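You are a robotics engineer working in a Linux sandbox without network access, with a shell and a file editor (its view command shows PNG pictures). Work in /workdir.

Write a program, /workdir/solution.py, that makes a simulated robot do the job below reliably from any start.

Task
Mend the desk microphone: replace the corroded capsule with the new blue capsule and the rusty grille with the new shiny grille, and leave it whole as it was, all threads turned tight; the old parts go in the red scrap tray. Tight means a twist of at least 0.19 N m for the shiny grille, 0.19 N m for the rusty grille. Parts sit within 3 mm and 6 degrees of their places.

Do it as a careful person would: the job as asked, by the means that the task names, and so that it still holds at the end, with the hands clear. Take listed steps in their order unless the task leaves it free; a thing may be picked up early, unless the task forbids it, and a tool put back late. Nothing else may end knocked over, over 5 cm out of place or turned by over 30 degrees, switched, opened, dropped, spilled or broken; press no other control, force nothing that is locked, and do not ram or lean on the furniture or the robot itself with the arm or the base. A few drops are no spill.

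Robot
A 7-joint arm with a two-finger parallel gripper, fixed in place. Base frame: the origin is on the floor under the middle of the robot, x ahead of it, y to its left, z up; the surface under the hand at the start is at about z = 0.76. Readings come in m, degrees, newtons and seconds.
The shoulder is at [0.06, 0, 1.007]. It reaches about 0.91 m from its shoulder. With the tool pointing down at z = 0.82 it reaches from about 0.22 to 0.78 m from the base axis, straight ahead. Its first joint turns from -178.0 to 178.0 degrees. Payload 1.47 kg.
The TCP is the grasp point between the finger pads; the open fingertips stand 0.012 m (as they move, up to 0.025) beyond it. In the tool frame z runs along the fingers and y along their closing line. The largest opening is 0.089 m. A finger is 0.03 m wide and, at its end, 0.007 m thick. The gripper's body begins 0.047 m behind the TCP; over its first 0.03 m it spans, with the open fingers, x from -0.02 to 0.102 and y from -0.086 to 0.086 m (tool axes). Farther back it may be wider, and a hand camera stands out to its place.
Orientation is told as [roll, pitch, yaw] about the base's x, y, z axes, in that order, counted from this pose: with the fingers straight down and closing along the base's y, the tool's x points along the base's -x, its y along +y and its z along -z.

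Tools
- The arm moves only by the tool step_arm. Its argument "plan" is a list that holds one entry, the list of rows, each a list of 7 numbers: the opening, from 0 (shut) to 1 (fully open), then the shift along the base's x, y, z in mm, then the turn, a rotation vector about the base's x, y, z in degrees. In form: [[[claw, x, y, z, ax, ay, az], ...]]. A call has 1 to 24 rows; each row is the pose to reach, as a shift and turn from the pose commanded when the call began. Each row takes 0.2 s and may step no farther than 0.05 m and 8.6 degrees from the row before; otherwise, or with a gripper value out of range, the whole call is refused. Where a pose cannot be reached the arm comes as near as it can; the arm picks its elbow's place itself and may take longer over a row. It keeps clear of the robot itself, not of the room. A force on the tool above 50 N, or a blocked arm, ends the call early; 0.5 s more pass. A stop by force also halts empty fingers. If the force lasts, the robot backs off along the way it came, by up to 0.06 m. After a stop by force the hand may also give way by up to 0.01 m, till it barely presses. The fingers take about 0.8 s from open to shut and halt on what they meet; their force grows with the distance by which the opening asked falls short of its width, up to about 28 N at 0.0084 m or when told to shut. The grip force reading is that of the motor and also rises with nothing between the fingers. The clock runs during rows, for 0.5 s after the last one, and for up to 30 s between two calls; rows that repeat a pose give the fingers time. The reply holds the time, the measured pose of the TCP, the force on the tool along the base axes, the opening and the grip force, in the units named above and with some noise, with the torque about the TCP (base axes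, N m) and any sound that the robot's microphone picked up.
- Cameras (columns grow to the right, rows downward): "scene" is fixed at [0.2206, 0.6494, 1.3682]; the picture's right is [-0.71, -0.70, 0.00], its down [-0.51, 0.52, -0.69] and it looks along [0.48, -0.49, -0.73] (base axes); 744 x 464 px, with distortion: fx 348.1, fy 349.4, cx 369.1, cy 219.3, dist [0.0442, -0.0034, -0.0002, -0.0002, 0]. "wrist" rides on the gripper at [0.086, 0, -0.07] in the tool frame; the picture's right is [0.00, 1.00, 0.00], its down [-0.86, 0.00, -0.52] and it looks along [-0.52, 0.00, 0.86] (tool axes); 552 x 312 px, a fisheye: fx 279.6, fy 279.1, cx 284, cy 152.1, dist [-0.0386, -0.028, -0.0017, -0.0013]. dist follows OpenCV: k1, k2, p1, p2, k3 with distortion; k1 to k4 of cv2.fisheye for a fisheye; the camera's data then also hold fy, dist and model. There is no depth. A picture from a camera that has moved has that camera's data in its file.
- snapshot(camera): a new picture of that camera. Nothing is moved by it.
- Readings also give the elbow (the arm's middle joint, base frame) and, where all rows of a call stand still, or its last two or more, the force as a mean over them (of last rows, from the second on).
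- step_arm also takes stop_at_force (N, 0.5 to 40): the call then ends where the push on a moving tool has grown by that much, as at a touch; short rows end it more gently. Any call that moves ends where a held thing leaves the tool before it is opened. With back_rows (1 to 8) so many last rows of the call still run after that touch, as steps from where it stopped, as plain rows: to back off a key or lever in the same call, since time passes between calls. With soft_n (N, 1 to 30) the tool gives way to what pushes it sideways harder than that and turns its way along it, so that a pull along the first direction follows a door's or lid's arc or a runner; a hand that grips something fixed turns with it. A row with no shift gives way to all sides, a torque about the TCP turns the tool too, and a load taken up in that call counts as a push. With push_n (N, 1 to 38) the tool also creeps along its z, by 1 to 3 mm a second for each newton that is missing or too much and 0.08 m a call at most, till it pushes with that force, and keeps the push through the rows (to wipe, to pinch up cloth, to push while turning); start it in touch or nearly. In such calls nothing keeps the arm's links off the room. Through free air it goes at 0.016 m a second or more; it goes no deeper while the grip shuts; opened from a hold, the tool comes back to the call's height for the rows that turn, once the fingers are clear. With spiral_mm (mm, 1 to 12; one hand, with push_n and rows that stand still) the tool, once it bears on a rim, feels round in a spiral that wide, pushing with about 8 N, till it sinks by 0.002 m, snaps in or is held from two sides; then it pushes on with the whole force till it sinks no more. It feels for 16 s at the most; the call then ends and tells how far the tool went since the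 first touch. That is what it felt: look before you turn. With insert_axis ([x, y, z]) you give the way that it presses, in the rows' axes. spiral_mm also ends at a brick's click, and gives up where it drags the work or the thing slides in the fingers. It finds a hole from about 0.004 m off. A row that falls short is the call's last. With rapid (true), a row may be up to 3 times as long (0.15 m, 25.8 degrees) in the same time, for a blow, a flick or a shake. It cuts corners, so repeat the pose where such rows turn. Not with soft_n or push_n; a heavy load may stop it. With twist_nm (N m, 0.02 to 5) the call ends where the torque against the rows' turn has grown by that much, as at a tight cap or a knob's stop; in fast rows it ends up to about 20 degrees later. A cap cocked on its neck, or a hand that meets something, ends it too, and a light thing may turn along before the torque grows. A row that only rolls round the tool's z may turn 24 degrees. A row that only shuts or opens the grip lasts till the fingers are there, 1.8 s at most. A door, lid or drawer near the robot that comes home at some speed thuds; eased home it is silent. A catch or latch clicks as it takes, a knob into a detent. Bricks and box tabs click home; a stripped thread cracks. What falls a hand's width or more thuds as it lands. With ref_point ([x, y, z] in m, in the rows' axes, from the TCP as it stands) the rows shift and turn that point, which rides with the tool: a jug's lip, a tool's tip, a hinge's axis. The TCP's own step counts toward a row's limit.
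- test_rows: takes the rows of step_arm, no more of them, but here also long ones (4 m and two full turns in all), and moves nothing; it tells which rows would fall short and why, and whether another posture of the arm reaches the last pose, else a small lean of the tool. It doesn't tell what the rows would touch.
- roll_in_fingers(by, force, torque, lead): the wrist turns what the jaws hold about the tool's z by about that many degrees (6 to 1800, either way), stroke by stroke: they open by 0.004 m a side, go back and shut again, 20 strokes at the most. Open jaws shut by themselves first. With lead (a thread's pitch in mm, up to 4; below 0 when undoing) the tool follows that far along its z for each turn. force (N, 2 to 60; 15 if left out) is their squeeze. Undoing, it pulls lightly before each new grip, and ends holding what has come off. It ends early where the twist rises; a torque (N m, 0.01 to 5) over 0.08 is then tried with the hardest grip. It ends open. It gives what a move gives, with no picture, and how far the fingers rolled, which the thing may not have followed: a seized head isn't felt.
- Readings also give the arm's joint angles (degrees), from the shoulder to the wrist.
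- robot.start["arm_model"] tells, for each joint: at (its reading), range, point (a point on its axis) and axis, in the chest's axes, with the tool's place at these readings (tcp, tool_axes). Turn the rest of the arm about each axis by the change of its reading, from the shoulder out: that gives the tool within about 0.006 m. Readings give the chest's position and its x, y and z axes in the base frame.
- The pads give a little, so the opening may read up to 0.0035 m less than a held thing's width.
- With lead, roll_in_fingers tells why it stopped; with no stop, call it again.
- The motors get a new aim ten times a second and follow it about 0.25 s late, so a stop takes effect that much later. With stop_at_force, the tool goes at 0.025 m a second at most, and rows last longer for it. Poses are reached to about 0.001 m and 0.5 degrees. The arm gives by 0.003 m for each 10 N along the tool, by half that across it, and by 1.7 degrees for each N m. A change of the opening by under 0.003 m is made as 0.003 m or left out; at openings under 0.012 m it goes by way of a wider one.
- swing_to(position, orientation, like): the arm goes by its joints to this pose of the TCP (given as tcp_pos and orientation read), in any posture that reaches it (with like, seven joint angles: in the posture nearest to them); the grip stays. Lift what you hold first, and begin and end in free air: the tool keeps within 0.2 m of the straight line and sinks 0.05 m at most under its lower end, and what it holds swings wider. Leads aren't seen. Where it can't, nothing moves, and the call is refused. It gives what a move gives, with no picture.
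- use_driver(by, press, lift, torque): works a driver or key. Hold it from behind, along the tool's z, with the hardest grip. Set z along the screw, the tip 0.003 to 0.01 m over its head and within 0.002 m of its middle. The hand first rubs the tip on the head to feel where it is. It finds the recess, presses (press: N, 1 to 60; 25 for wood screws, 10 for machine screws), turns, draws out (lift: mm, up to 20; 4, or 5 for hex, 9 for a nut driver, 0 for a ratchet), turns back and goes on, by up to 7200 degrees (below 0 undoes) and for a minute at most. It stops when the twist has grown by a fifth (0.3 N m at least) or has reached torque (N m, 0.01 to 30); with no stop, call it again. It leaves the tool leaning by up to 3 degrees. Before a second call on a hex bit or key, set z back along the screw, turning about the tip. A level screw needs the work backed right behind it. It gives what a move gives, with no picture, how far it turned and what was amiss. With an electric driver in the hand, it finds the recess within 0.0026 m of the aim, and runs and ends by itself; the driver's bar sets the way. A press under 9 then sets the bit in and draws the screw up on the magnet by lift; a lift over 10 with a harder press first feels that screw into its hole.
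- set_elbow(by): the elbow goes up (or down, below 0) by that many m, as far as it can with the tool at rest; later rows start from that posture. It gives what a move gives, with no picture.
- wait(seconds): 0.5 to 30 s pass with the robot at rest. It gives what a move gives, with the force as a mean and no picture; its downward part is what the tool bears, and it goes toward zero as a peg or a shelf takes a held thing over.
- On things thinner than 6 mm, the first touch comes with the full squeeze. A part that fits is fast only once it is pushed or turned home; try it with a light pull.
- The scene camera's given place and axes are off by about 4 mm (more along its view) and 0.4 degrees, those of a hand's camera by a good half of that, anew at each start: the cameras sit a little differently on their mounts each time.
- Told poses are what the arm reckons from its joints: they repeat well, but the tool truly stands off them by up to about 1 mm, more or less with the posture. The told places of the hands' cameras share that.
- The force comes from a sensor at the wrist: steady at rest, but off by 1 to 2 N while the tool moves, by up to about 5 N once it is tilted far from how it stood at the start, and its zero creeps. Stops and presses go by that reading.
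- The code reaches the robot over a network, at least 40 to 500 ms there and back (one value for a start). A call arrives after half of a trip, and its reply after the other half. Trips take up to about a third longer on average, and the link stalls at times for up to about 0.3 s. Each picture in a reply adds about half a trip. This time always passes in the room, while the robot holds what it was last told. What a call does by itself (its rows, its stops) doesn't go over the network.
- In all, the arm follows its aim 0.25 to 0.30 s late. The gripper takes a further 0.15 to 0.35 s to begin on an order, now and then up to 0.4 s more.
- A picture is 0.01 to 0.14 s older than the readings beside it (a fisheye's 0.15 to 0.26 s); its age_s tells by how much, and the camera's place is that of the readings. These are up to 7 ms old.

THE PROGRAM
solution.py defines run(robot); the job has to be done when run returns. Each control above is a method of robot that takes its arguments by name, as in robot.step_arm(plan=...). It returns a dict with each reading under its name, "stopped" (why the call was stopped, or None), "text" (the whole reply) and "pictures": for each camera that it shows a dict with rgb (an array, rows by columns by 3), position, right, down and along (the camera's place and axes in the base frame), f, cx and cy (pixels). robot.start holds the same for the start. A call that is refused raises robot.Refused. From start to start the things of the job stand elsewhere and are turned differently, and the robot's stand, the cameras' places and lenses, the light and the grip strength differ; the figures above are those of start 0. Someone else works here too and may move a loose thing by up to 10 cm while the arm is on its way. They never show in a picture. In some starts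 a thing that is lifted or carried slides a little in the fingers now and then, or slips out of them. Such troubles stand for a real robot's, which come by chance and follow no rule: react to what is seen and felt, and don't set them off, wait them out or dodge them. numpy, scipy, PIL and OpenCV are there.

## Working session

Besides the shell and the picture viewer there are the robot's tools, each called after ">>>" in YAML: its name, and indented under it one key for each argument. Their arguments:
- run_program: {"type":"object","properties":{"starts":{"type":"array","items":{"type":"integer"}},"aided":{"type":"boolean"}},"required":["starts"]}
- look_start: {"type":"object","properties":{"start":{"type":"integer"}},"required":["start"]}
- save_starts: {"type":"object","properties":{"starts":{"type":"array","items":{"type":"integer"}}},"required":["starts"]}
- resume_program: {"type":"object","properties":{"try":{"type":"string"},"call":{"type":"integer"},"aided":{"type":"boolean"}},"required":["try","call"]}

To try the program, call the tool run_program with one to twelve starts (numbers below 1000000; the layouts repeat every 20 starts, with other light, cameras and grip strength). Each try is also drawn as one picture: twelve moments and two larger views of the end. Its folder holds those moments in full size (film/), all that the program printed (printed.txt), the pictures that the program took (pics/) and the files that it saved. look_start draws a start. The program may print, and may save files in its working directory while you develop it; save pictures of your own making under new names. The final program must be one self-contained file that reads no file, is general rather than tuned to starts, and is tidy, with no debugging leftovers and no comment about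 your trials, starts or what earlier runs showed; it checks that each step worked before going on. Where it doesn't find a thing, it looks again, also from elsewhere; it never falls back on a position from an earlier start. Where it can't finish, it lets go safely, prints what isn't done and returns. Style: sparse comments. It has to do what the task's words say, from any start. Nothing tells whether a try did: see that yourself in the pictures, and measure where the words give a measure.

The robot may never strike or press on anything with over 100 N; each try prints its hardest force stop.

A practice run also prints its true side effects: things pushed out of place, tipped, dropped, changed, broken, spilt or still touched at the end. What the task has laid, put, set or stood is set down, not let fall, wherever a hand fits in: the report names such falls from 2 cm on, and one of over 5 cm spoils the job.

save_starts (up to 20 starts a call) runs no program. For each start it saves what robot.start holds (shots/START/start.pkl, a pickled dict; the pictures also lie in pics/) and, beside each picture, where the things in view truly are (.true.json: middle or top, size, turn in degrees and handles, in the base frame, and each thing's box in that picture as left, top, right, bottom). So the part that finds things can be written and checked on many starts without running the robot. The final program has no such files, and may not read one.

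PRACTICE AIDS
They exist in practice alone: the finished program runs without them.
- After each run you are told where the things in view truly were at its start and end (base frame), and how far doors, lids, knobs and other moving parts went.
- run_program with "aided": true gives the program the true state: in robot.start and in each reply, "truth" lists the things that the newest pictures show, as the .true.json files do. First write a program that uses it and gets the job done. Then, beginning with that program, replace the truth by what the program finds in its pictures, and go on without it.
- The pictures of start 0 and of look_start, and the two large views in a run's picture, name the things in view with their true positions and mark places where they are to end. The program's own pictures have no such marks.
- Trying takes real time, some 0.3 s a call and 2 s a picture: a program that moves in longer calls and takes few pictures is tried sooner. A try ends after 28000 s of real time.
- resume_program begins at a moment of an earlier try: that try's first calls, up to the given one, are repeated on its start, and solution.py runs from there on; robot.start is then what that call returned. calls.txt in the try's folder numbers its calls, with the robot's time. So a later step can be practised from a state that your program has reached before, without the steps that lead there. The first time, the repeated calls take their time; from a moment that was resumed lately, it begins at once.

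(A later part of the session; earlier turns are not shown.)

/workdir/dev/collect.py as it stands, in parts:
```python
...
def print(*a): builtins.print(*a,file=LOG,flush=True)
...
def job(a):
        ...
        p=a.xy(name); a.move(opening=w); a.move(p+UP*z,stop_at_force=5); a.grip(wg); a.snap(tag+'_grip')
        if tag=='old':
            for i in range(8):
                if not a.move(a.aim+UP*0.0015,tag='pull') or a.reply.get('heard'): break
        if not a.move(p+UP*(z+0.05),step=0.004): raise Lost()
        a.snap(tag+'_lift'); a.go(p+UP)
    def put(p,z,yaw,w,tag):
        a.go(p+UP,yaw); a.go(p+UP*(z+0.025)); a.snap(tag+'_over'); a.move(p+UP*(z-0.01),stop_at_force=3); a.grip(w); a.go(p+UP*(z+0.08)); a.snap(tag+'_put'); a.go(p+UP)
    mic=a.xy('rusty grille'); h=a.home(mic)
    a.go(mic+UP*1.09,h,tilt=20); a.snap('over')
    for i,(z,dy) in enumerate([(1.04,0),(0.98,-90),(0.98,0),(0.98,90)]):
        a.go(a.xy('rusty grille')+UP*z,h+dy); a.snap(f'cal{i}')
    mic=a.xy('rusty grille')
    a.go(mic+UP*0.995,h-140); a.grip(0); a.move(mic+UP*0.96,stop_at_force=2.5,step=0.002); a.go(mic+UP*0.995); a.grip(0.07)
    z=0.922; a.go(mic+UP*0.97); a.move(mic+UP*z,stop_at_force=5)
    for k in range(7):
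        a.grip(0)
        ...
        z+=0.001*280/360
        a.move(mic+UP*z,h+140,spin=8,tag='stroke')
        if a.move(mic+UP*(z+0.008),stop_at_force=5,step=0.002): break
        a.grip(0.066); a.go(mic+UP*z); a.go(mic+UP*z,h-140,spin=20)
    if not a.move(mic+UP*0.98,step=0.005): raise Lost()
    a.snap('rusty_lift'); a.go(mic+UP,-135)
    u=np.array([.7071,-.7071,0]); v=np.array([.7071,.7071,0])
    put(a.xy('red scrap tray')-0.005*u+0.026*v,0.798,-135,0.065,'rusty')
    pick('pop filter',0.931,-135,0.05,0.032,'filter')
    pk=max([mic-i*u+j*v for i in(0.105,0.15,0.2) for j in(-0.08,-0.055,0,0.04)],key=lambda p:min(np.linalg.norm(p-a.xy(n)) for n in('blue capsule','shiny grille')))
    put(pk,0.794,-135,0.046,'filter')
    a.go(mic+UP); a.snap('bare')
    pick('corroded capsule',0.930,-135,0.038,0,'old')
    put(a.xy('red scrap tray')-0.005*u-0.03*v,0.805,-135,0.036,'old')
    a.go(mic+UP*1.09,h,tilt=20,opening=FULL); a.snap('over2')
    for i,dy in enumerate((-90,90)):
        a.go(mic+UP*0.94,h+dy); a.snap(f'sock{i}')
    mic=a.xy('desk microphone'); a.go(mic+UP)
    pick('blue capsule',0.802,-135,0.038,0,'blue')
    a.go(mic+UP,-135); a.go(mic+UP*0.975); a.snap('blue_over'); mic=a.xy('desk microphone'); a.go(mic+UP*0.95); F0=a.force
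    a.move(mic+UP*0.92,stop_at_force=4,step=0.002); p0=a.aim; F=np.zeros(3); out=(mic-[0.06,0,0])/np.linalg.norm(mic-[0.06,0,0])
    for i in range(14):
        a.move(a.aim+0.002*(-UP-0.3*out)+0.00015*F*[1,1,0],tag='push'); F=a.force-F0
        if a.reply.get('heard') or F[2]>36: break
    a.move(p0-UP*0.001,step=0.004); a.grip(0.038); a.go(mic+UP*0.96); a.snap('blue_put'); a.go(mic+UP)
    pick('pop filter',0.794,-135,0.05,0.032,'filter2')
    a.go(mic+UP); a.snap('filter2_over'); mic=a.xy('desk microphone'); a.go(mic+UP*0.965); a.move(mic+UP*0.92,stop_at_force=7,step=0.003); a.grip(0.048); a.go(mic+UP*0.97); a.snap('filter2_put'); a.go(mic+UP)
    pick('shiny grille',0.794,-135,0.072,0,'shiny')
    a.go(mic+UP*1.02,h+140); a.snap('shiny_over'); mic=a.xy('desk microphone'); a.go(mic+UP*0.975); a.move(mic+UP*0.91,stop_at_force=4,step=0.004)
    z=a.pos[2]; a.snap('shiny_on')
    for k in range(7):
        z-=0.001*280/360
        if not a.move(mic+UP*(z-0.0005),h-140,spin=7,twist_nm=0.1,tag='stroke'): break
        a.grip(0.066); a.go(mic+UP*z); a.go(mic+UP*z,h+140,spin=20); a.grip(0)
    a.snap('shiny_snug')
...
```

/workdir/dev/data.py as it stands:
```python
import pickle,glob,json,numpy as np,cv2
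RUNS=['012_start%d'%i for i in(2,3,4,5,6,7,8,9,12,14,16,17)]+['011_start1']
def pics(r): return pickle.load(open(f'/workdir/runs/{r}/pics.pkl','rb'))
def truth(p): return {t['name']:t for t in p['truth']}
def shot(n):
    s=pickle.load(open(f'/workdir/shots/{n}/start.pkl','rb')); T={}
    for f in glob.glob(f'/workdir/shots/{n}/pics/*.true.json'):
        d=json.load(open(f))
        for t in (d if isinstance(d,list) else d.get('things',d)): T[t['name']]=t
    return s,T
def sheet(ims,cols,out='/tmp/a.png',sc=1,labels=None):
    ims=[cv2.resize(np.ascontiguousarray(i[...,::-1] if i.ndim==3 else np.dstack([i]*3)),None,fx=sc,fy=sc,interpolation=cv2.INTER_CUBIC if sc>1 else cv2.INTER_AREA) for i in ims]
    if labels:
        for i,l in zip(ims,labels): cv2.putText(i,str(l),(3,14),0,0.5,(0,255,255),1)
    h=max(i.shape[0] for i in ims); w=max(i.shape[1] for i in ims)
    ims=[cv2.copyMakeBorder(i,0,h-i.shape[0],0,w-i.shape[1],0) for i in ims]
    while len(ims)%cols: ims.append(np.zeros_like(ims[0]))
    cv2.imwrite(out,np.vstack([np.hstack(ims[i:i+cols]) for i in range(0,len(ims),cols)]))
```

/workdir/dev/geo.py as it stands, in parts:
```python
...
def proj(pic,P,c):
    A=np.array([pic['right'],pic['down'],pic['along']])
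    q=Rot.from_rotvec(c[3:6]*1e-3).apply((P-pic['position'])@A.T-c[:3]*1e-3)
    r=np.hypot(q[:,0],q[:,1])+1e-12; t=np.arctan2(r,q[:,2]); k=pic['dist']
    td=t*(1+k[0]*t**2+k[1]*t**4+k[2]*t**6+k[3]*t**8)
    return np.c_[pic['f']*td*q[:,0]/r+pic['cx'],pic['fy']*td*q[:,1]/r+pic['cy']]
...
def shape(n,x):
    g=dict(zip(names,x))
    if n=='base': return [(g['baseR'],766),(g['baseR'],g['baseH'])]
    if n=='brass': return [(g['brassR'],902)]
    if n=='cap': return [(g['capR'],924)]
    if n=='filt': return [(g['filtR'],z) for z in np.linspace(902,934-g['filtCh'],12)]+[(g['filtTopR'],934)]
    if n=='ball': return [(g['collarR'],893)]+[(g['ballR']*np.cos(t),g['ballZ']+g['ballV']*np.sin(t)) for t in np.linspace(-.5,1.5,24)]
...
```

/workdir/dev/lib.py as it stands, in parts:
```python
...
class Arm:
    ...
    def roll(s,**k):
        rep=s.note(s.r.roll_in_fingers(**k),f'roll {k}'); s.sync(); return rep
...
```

View /tmp/a.png

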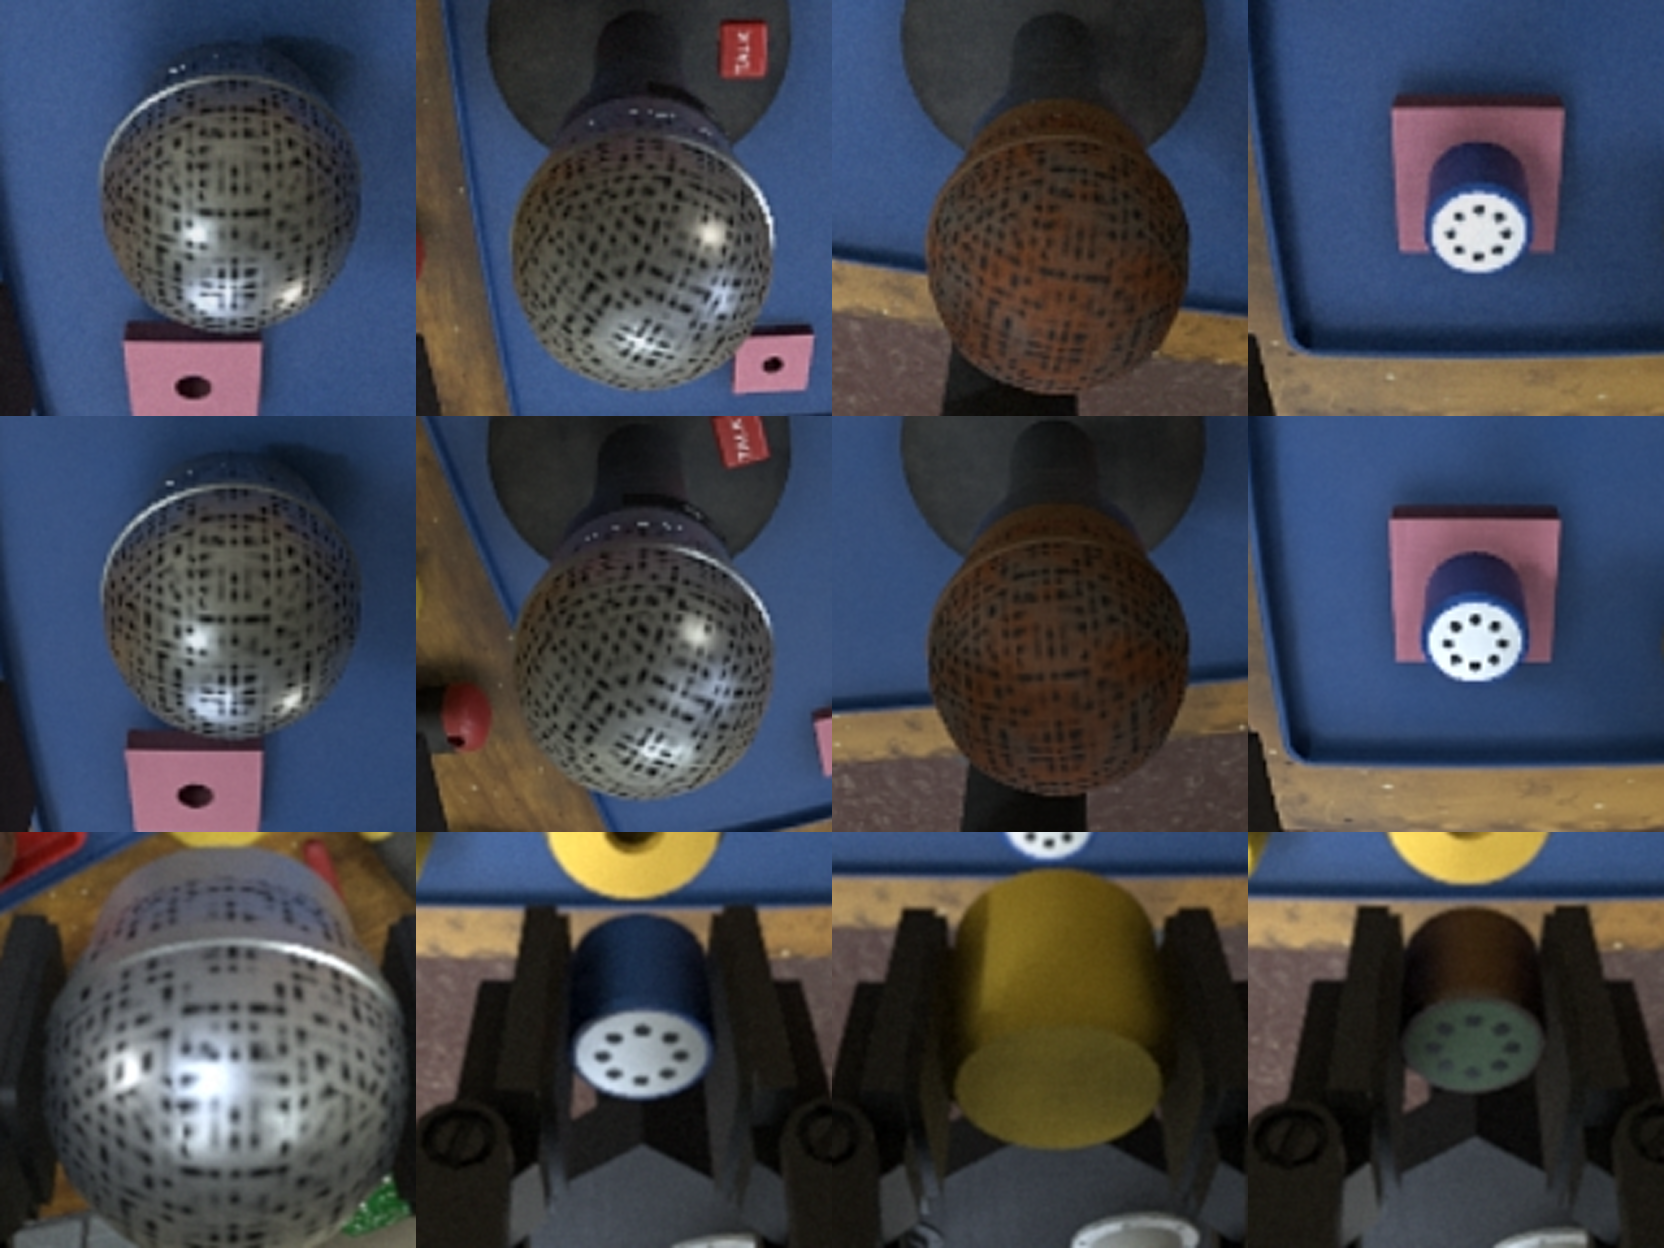

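```bash
cd /workdir/dev && cat > vis.py <<'EOF'
"""Mends the desk microphone: new capsule, the same pop filter, new grille."""
from collections import namedtuple

import cv2
import numpy as np
from scipy.optimize import least_squares
from scipy.spatial.transform import Rotation

UP = np.array([0.0, 0.0, 1.0])
FLAT = np.array([1.0, 1.0, 0.0])
BENCH_Z = 0.765

# Hue (middle, half range), saturation range and brightness range.
TONES = {
    'blue': (218, 16, 0.36, 1.0, 0.10, 1.0),
    'red': (2, 11, 0.55, 1.0, 0.15, 1.0),
    'yellow': (48, 10, 0.56, 1.0, 0.15, 1.0),
    'rust': (21, 7, 0.28, 0.8, 0.08, 0.6),
    'green': (115, 45, 0.12, 0.4, 0.15, 0.7),
    'dark': (0, 180, 0.0, 0.30, 0.0, 0.36),
    'steel': (0, 180, 0.0, 0.30, 0.12, 1.0),
    'white': (0, 180, 0.0, 0.25, 0.42, 1.0),
}

# A round thing: its outline as (radius, height) rings in mm over its foot,
# and the height and radius (m) of the patch in which it shows its tone.
Shape = namedtuple('Shape', 'tone rings height radius')
DOME = [(27.6 * np.cos(t), 27 + 31.2 * np.sin(t)) for t in np.linspace(-0.3, 1.5, 22)]
BASE = Shape('dark', [(60, 1), (60, 12)], 0.012, 0.060)
SOCKET = Shape('yellow', [(20, 0)], 0.0, 0.020)
RUSTY = Shape('rust', DOME, 0.029, 0.0275)
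SHINY = Shape('steel', DOME, 0.029, 0.0275)
FILTER = Shape('yellow', [(18, z) for z in np.linspace(0, 28, 10)] + [(15.5, 32)], 0.018, 0.019)
CORRODED = Shape('green', [(11.2, 30)], 0.030, 0.0112)
BLUE = Shape('white', [(11.2, 30)], 0.030, 0.0112)


def rings_of(shape):
    turn = np.linspace(0, 2 * np.pi, 90, endpoint=False)
    return 1e-3 * np.vstack([np.c_[r * np.cos(turn), r * np.sin(turn), np.full(90, z)]
                             for r, z in shape.rings])


def sample(image, pixels):
    pixels = pixels.astype(np.float32)
    return cv2.remap(image, pixels[..., 0], pixels[..., 1], cv2.INTER_LINEAR)


class Picture:
    def __init__(self, data, mount=np.zeros(6)):
        self.data, self.mount = data, mount
        self.axes = np.array([data['right'], data['down'], data['along']])
        rgb = np.asarray(data['rgb'], np.float32) / 255
        self.hsv = cv2.cvtColor(cv2.GaussianBlur(rgb, (0, 0), 1.0), cv2.COLOR_RGB2HSV)
        self.lab = cv2.cvtColor(cv2.GaussianBlur(rgb, (0, 0), 0.7), cv2.COLOR_RGB2Lab)

    def project(self, points, mount=None):
        """Pixels of base points; mount is the camera's true shift (mm) and turn (mrad)."""
        mount = 1e-3 * (self.mount if mount is None else mount)
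        lens = self.data
        q = (points - lens['position']) @ self.axes.T - mount[:3]
        q = q @ Rotation.from_rotvec(mount[3:]).as_matrix().T
        side = np.hypot(q[..., 0], q[..., 1]) + 1e-12
        angle = np.arctan2(side, q[..., 2])
        k = list(lens.get('dist', [0, 0]))
        if lens.get('model') != 'fisheye':
            ray, k = np.tan(np.minimum(angle, 1.2)), k[:2]
        else:
            ray = np.minimum(angle, 1.2)
        scale = ray * np.polyval([*k[::-1], 1], ray ** 2) / side
        pixels = q[..., :2] * scale[..., None] * [lens['f'], lens.get('fy', lens['f'])]
        return np.where(angle[..., None] < 1.1, pixels + [lens['cx'], lens['cy']], -50.0)

    def mask(self, tone):
        hue, spread, s_low, s_high, v_low, v_high = TONES[tone]
        h, s, v = cv2.split(self.hsv)
        return np.float32((abs((h - hue + 180) % 360 - 180) <= spread) & (s >= s_low)
                          & (s <= s_high) & (v >= v_low) & (v <= v_high + 1e-3))

    def shows(self, tone, points):
        return sample(self.mask(tone), self.project(points))


class Grid:
    """Level squares of 2 mm around a point."""
    CELL = 0.002

    def __init__(self, middle, reach):
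        steps = np.arange(-reach, reach, self.CELL)
        x, y = np.meshgrid(steps, steps)
        self.points = middle + np.dstack([x, y, 0 * x])

    def distance(self, point):
        return np.linalg.norm((self.points - point)[..., :2], axis=-1)

    def mean(self, values, inner, outer):
        n = int(outer / self.CELL)
        r = np.hypot(*np.mgrid[-n:n + 1, -n:n + 1]) * self.CELL
        ring = np.float32((r >= inner) & (r <= outer))
        return cv2.filter2D(values, -1, ring / ring.sum(), borderType=cv2.BORDER_CONSTANT)

    def best(self, score):
        at = np.unravel_index(score.argmax(), score.shape)
        return self.points[at], score[at]


def spot_microphone(picture, floor):
    grid = Grid(UP * floor, 0.8)
    base = grid.mean(picture.shows('dark', grid.points + UP * BASE.height), 0, 0.055)
    tray = grid.mean(picture.shows('blue', grid.points), 0.066, 0.085)
    head = grid.mean(picture.shows('rust', grid.points + UP * (0.128 + RUSTY.height)), 0, 0.024)
    return grid.best(base * tray * head)


def patch_score(picture, shape, grid):
    seen = picture.shows(shape.tone, grid.points + UP * shape.height)
    return (grid.mean(seen, 0, shape.radius)
            - 1.5 * grid.mean(seen, 1.3 * shape.radius, 1.3 * shape.radius + 0.008))


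def edges(picture, cloud, mount, window):
    """Outline points of a cloud, the edge pixels found beside them, and their normals."""
    pixels = picture.project(cloud, mount)
    hull = cv2.convexHull(np.float32(pixels), returnPoints=False)[:, 0]
    outline = pixels[hull]
    along = np.roll(outline, -1, 0) - np.roll(outline, 1, 0)
    normal = along[:, ::-1] * [1, -1] / (np.linalg.norm(along, axis=1)[:, None] + 1e-9)
    steps = np.arange(-window - 1, window + 1.01, 0.2)
    colours = sample(picture.lab, outline[:, None] + steps[:, None] * normal[:, None]) * [LW, 1, 1]
    change = np.linalg.norm(colours[:, 10:] - colours[:, :-10], axis=-1)
    at = change.argmax(1)
    size = np.array(picture.lab.shape[1::-1])
    good = ((at > 0) & (at < change.shape[1] - 1) & (change.max(1) > 5)
            & (abs(outline - size / 2) < size / 2 - window - 3).all(1))
    found = outline + steps[5:-5][at][:, None] * normal
    return hull[good], found[good], normal[good], len(hull)

LW = 0.5
def fit(sights, place, calibrate=False, windows=(8, 5, 3, 2)):
    """Shifts place until the outlines of the (picture, cloud) pairs lie on edges."""
    mount = sights[0][0].mount
    guess = np.zeros(8 if calibrate else 2)

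    def unpack(x):
        return place + 1e-3 * np.r_[x[:2], 0], mount + x[2:] if calibrate else mount

    def misses(x, matches):
        at, trial = unpack(x)
        return np.concatenate([((picture.project(cloud[hull] + at, trial) - found) * normal).sum(1)
                               for (picture, cloud), (hull, found, normal, _) in zip(sights, matches)])

    for window in windows:
        at, trial = unpack(guess)
        matches = [edges(picture, cloud + at, trial, window) for picture, cloud in sights]
        guess = least_squares(lambda x: np.r_[misses(x, matches), 0.05 * x], guess,
                              loss='cauchy', f_scale=window / 4).x
    share = np.sum(abs(misses(guess, matches)) < 1) / sum(m[3] for m in matches)
    return *unpack(guess), share
EOF
cat > t1.py <<'EOF'
from data import *; from vis import *; import time
np.set_printoptions(precision=2,suppress=True,linewidth=200)
for n in range(20):
    s,T=shot(n); out=[]
    for cam in('scene','wrist'):
        t=time.time(); p,sc=spot_microphone(Picture(s['pictures'][cam]),0.765); out.append((((p-T['rusty grille']['centre'])[:2]*1000).round(),round(float(sc),2)))
    print(n,out,round(time.time()-t,2))
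EOF
python t1.py
cat > t2.py <<'EOF'
from data import *; from vis import *; import vis,time,sys
np.set_printoptions(precision=1,suppress=True,linewidth=200,sign=' ',floatmode='fixed')
u=np.array([.70711,-.70711,0]); v=np.array([.70711,.70711,0])
E={}
for r in RUNS:
    P={p['name']:p for p in pics(r)}; t0=time.time()
    tm=np.array(truth(P['over'])['rusty grille']['centre']); 
    m,sc=spot_microphone(Picture(P['over']),0.765)
    V=[Picture(P[k]) for k in('over','cal0','cal1','cal2','cal3')]
    m,mt,q=fit([(p,rings_of(BASE)) for p in V],m,True,(10,6,3))
    for p in V: p.mount=mt
    m,mt,q=fit([(p,c) for p in V for c in(rings_of(BASE),rings_of(RUSTY)+UP*.128)],m,True)
    print(r,round(float(sc),2),(m-tm)[:2]*1e3,mt,round(q,2),round(time.time()-t0,1))
    for k,sh,z,name in(('filter_hover',FILTER,.137,None),('old_hover',CORRODED,.129,None),('sock0',SOCKET,.137,None),('sock1',SOCKET,.137,None),('blue_over',SOCKET,.137,None),('blue_over',BASE,0,None),('blue_put',BLUE,.129,None),('blue_put',BASE,0,None),
        ('blue_hover',BLUE,.001,'blue capsule'),('filter2_hover',FILTER,0,'pop filter'),('shiny_hover',SHINY,0,'shiny grille')):
        if k not in P: continue
        p=Picture(P[k],mt); ref=m if name is None else np.r_[truth(P[k])[name]['centre'][:2],.765]
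        g=Grid(ref+UP*z+[0.003,0.001,0],0.12); c,s=g.best(patch_score(p,sh,g)); f,_,q=fit([(p,rings_of(sh))],c)
        E.setdefault((k,sh.tone),[]).append([(c-ref)@u*1e3,(c-ref)@v*1e3,s,(f-ref)@u*1e3,(f-ref)@v*1e3,q])
for k,e in E.items():
    e=np.array(e); print(k,'coarse',abs(e[:,:2]).max(0),'score %.2f q %.2f'%(e[:,2].min(),e[:,5].min())); print('   u',e[:,3]); print('   v',e[:,4])
EOF
python t2.py
```

```text
0 [(array([11., -5.]), 0.76), (array([-7., -3.]), 0.54)] 0.28
1 [(array([ 6., -2.]), 0.8), (array([2., 2.]), 0.66)] 0.28
2 [(array([12.,  3.]), 0.71), (array([ 4., -1.]), 0.29)] 0.3
3 [(array([-17.,  42.]), 0.41), (array([ 5., -2.]), 0.61)] 0.3
4 [(array([-2., 12.]), 0.8), (array([ 0., -4.]), 0.75)] 0.28
5 [(array([-2., -4.]), 0.64), (array([-2.,  6.]), 0.81)] 0.28
6 [(array([3., 0.]), 0.58), (array([-5., -2.]), 0.64)] 0.28
7 [(array([3., 6.]), 0.68), (array([ 1., -2.]), 0.74)] 0.29
8 [(array([0., 2.]), 0.58), (array([12., -4.]), 0.77)] 0.28
9 [(array([5., 2.]), 0.59), (array([-1.,  6.]), 0.66)] 0.29
10 [(array([-7.,  0.]), 0.71), (array([ 3., -4.]), 0.82)] 0.33
11 [(array([-34.,   5.]), 0.62), (array([-2., -1.]), 0.77)] 0.29
12 [(array([-11.,  10.]), 0.73), (array([-313., -534.]), 0.06)] 0.29
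13 [(array([-25.,   4.]), 0.81), (array([ 5., -4.]), 0.77)] 0.29
14 [(array([  6., -10.]), 0.78), (array([2., 0.]), 0.42)] 0.29
15 [(array([-3.,  2.]), 0.57), (array([-3., -2.]), 0.78)] 0.3
16 [(array([-7., -6.]), 0.81), (array([ 3., -2.]), 0.78)] 0.28
17 [(array([-8.,  3.]), 0.57), (array([2., 7.]), 0.72)] 0.29
18 [(array([-2., 18.]), 0.8), (array([0., 2.]), 0.79)] 0.29
19 [(array([ 6., -8.]), 0.62), (array([ 4., -6.]), 0.74)] 0.31
012_start2 0.46 [ 0.0 -0.4] [-1.7 -3.8  2.5  4.7 -0.4  0.6] 0.77 0.6
012_start3 0.46 [ 0.2  0.3] [-3.3 -1.7  0.1  5.8 -4.8  0.5] 0.75 0.5
012_start4 0.46 [ 1.1 -0.4] [ 0.6 -1.0 -3.7  5.7 -6.6  6.8] 0.75 0.5
012_start5 0.44 [ 0.5 -0.3] [-0.7 -2.5  3.3  6.3 -3.0 -3.8] 0.77 0.5
012_start6 0.47 [ 0.5  0.1] [ 0.8 -1.4  1.3  7.6 -0.5  1.4] 0.78 0.5
012_start7 0.45 [-0.6  0.8] [ 1.5 -1.1  1.2 -0.2 -5.5  2.2] 0.79 0.5
012_start8 0.43 [-0.4 -0.1] [ 1.1 -3.6  2.4  1.6 -2.9  1.1] 0.78 0.5
012_start9 0.46 [ 0.8  1.2] [-1.4 -2.9  1.4  9.7  0.2 -4.7] 0.74 0.5
012_start12 0.45 [-0.5 -0.2] [ 0.7  1.9 -0.5  1.2 -5.9 -0.7] 0.79 0.5
012_start14 0.46 [ 0.2 -0.3] [-1.4 -3.3 -1.3  2.4 -1.9 -0.8] 0.74 0.5
012_start16 0.44 [-0.2 -0.2] [ 0.1 -1.8 -2.1  2.7 -3.7 -0.1] 0.76 0.6
012_start17 0.44 [ 1.2  0.2] [ 2.7 -2.8  3.7  8.3 -4.6  6.6] 0.74 0.5
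011_start1 0.45 [-0.7  0.6] [ 0.4 -1.5 -2.8  4.9 -2.6  2.0] 0.78 0.5
('filter_hover', 'yellow') coarse [ 1.4  1.4] score 0.78 q 0.48
   u [-0.0 -0.7 -0.7 -0.8 -0.9  0.4  0.0  0.1 -0.1 -0.1  0.1 -0.8  0.5]
   v [ 0.7  5.3  0.3  1.0  0.0  0.6  0.8 -0.1  0.7  5.7  0.9  0.0  0.7]
('old_hover', 'green') coarse [ 1.4  1.4] score 0.74 q 0.57
   u [-0.1 -0.2 -0.4 -0.5 -0.7  0.5  0.3  0.1  0.0  0.2 -0.0 -0.8  0.6]
   v [-0.4 -0.9 -0.7 -0.5 -0.7 -0.3 -0.3 -1.3  0.3 -0.4  0.1 -1.4 -0.1]
('sock0', 'yellow') coarse [  4.2  53.7] score 0.27 q 0.16
   u [-2.6 -1.4 -1.9  0.2 -9.3 -0.4  0.6  0.3 -3.7 -4.3 -1.6 -8.3  0.7]
   v [-14.2 -14.7 -49.7 -47.9 -25.0 -49.8   0.3 -53.1 -18.2 -36.8 -15.9 -21.6 -54.7]
('sock1', 'yellow') coarse [ 4.2  1.4] score 0.90 q 0.80
   u [-1.0 -0.7 -2.0 -1.7 -1.2 -0.1 -0.7 -1.0 -0.9 -0.8 -0.6 -1.5 -0.3]
   v [-0.2 -0.9 -0.4 -0.1 -0.5 -0.1 -0.0 -0.8  0.1 -0.0  0.3 -0.7  0.3]
('blue_over', 'yellow') coarse [ 1.4  2.8] score 0.68 q 1.00
   u [-0.0 -0.1 -1.2 -0.8 -0.5  0.3  0.4  0.2 -0.2  0.2 -0.0 -0.7  0.4]
   v [ 0.5 -0.1  0.0  0.7  0.0  0.3  0.8 -0.1  0.9  0.4  0.7 -0.0  0.6]
('blue_over', 'dark') coarse [ 1.4  4.2] score 0.79 q 0.78
   u [ 0.1 -0.1 -1.0 -0.7 -0.5  0.3  0.4  0.2 -0.2  0.4 -0.0 -0.9  0.3]
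   v [-0.1 -0.5 -0.3 -0.2 -0.5 -0.1  0.4 -0.4  0.4 -0.1  0.6 -0.3  0.4]
('blue_put', 'white') coarse [ 79.2  55.2] score 0.74 q 0.57
   u [ -0.1  -0.0  -1.3  -0.5  -0.1   0.4   0.0   0.1   0.2   0.0 -80.1  -0.8   0.8]
   v [-0.9 -1.3 -0.9 -0.5 -1.3 -1.0 -0.4 -1.6 -1.2 -0.9 55.2 -1.4 -0.6]
('blue_put', 'dark') coarse [ 1.4  7.1] score 0.80 q 0.79
   u [-0.1 -0.0 -1.1 -0.4 -0.3  0.3  0.1  0.2  0.1  0.1  0.2 -0.9  0.6]
   v [-0.4 -0.6 -0.5 -0.1 -0.3 -0.2  0.2 -0.7  0.1 -0.3  0.4 -0.7  0.2]
('blue_hover', 'white') coarse [ 1.4  1.4] score 0.75 q 0.40
   u [ 1.6  1.2  1.3  1.2  0.7 -0.8  1.0 -0.5 -1.5 -0.9 -1.2 -1.1  0.3]
   v [ 0.6  0.1  0.7  0.8  0.9 -1.3 -0.3  0.6 -0.2  0.4  0.2  0.9 -1.6]
('filter2_hover', 'yellow') coarse [ 1.4  1.4] score 0.94 q 0.99
   u [ 1.1  0.0 -0.3  0.5 -0.6 -0.2  0.1 -0.3 -0.3  0.0  0.7  0.2 -0.9]
   v [ 0.1  0.3  0.6  0.4  0.9  0.5 -0.1  1.1 -0.7 -0.1  0.3  1.3  0.2]
('shiny_hover', 'steel') coarse [ 2.8  5.7] score 0.87 q 0.63
   u [ 0.8 -0.3  0.9  0.9  0.1 -0.3 -0.4 -0.2  0.2  0.2  0.0  0.4 -0.5]
   v [-0.1 -1.0 -0.1  0.4 -0.2 -0.1 -1.2  0.8 -0.5 -0.0 -0.3  0.6  0.3]
```

```bash
cd /workdir/dev && cat > t3.py <<'EOF'
from data import *; from vis import *; import vis,time,sys
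from scipy.sparse import lil_matrix
np.set_printoptions(precision=1,suppress=True,linewidth=200,sign=' ',floatmode='fixed')
G=dict(baseR=60,baseH=12,baseL=1,ballR=27.6,ballZ=27,ballV=31.2,sballR=27.6,sballZ=27,sballV=31.2,brassR=20,brassZ=137,fR=18,fTop=15.5,fCh=28,fH=32,oR=11.2,oZ=159,bR=11.2,bZ=159,dx=0,dy=0)
keys=list(G); g0=np.array([G[k] for k in keys],float)
def cloud(n,g):
    g=dict(zip(keys,g)); T=np.linspace(-0.0,1.5,22)
    R={'base':[(g['baseR'],g['baseL']),(g['baseR'],g['baseH'])],'ball':[(g['ballR']*np.cos(t),128+g['ballZ']+g['ballV']*np.sin(t)) for t in T],'sball':[(g['sballR']*np.cos(t),128+g['sballZ']+g['sballV']*np.sin(t)) for t in T],
     'brass':[(g['brassR'],g['brassZ'])],'f':[(g['fR'],137+z) for z in np.linspace(0,g['fCh'],10)]+[(g['fTop'],137+g['fH'])],'o':[(g['oR'],g['oZ'])],'b':[(g['bR'],g['bZ'])]}[n]
    return rings_of(Shape('',R,0,0))
OBS=[('over',0,'base ball'),('cal0',0,'base ball'),('cal1',0,'base ball'),('cal2',0,'base ball'),('cal3',0,'base ball'),('filter_hover',1,'base f'),('bare',1,'base o'),('old_hover',1,'base o'),('over2',2,'base brass'),('sock0',2,'base brass'),('sock1',2,'base brass'),('blue_over',2,'base brass'),('blue_put',3,'base b'),('filter2_over',3,'base b'),('filter2_put',3,'base f'),('done',4,'base sball'),('over3',4,'base sball')]
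D=[]
for r in RUNS:
    P={p['name']:p for p in pics(r)}
    if 'done' not in P: continue
    m,sc=spot_microphone(Picture(P['over']),0.765); V=[Picture(P[k]) for k in('over','cal0','cal1','cal2','cal3')]
    m,mt,q=fit([(p,rings_of(BASE)) for p in V],m,True,(10,6,3))
    for p in V: p.mount=mt
    m,mt,q=fit([(p,c) for p in V for c in(rings_of(BASE),rings_of(RUSTY)+UP*.128)],m,True)
    O=[]
    for k,gr,s in OBS:
        p=Picture(P[k]); p.hsv=None; O+=[(p,gr,n) for n in s.split()]
    D.append(dict(m=m,x=np.r_[mt,np.zeros(10)],O=O))
def res(d,x,C,g):
    return np.concatenate([((p.project(C[n][h]+d['m']+1e-3*np.r_[x[6+2*gr:8+2*gr],0],x[:6])+g[-2:]-f)*nn).sum(1) for (p,gr,n),(h,f,nn,_) in zip(d['O'],d['M'])]+[x[:6]*[.3,.3,.3,.15,.15,.15]])
g=g0.copy(); N=['base','ball','sball','brass','f','o','b']
for w in(3,3,2,2,2,1.5,1.5,1.5):
    C={n:cloud(n,g) for n in N}; Cs=[{n:cloud(n,g+.01*e) for n in N} for e in np.eye(len(g))]
    n=len(g); H=np.zeros((n+16*len(D),)*2); b=np.zeros(len(H)); med=[]
    for i,d in enumerate(D):
        x=d['x']; d['M']=[edges(p,C[nm]+d['m']+1e-3*np.r_[x[6+2*gr:8+2*gr],0],x[:6]+np.r_[0,0,0,-g[-1]/.279,g[-2]/.279,0],w) for p,gr,nm in d['O']]
        r=res(d,x,C,g); J=np.array([res(d,x,c,g+.01*e)-r for c,e in zip(Cs,np.eye(n))]+[res(d,x+.01*e,C,g)-r for e in np.eye(16)]).T/.01
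        W=1/(1+(r/.5)**2); W[-6:]=1; ix=np.r_[np.arange(n),n+16*i+np.arange(16)]; H[np.ix_(ix,ix)]+=J.T@(W[:,None]*J); b[ix]+=J.T@(W*r); med.append(np.median(abs(r)))
    pr=np.full(n,.3); pr[keys.index('brassZ')]=1e4
    H[:n,:n]+=np.diag(pr); b[:n]+=pr*(g-g0); s=-np.linalg.solve(H,b); g+=s[:n]
    for i,d in enumerate(D): d['x']+=s[n+16*i:n+16*i+16]
    print(w,np.round(np.mean(med),3))
print(dict(zip(keys,g.round(2).tolist())))
for d in D: print(d['x'])
print(np.mean([d['x'] for d in D],0))
EOF
python t3.py
```

```text
3 0.467
3 0.275
2 0.207
2 0.204
2 0.203
1.5 0.296
1.5 0.295
1.5 0.294
{'baseR': 59.67, 'baseH': 12.09, 'baseL': 4.39, 'ballR': 27.62, 'ballZ': 25.49, 'ballV': 34.37, 'sballR': 27.86, 'sballZ': 26.49, 'sballV': 32.11, 'brassR': 19.9, 'brassZ': 137.0, 'fR': 17.97, 'fTop': 15.11, 'fCh': 28.06, 'fH': 32.2, 'oR': 10.86, 'oZ': 160.29, 'bR': 10.19, 'bZ': 159.4, 'dx': -0.04, 'dy': -0.67}
[-1.7 -2.7  3.2 -0.2 -0.3  0.6 -0.1 -0.0 -0.2 -0.1 -0.3 -0.1 -0.4 -0.2 -0.2  0.2]
[-3.3 -0.9  0.8  1.3 -5.4  2.3 -0.0 -0.1 -0.4 -0.2 -0.4 -0.4 -0.6 -0.6 -0.5 -0.1]
[ 1.1 -0.2 -3.0  1.3 -3.7  3.1 -0.1  0.0 -0.6  0.2 -1.2  0.7 -1.2  0.6 -1.6  0.7]
[-0.5 -1.5  3.7  1.0 -1.9 -4.6 -0.0 -0.0 -0.4  0.5 -0.5  0.6 -0.5  0.4 -0.7  0.8]
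[ 0.9 -0.7  1.9  3.1  0.5 -0.2 -0.0 -0.0 -0.7  0.3 -0.7  0.2 -0.6  0.0 -0.6  0.7]
[ 1.8 -0.4  1.7 -4.2 -4.2 -0.2  0.0 -0.1  0.4 -0.4  0.3 -0.3  0.3 -0.4  0.3 -0.2]
[ 1.2 -2.6  3.0 -3.1 -2.0 -0.4 -0.1 -0.0  0.2  0.1  0.3  0.0  0.2  0.1  0.4  0.2]
[-1.7 -2.1  2.0  5.3 -0.9 -2.9 -0.1 -0.0 -0.5 -0.6 -0.6 -0.4 -0.7 -0.4 -0.8 -0.4]
[-1.4 -2.2 -0.2 -3.5 -1.5 -0.6 -0.1  0.1 -0.0  0.1 -0.1 -0.1 -0.3 -0.1 -0.3  0.6]
[ 0.2 -1.2 -1.3 -1.4 -3.0 -0.8  0.0 -0.0  0.4  0.3  0.3  0.4  0.3  0.1  1.4  0.6]
[ 2.9 -1.9  4.4  3.7 -3.1  3.0 -0.1 -0.1 -0.9  0.0 -0.9  0.2 -1.1  0.2 -1.9  0.3]
[ 0.4 -0.6 -2.0  0.0 -2.3  0.7 -0.0 -0.0  0.5 -0.3  0.4 -0.1  0.4 -0.4  0.8  0.2]
[-0.0 -1.4  1.2  0.3 -2.3  0.0 -0.1 -0.0 -0.2 -0.0 -0.3  0.1 -0.4 -0.1 -0.3  0.3]
```

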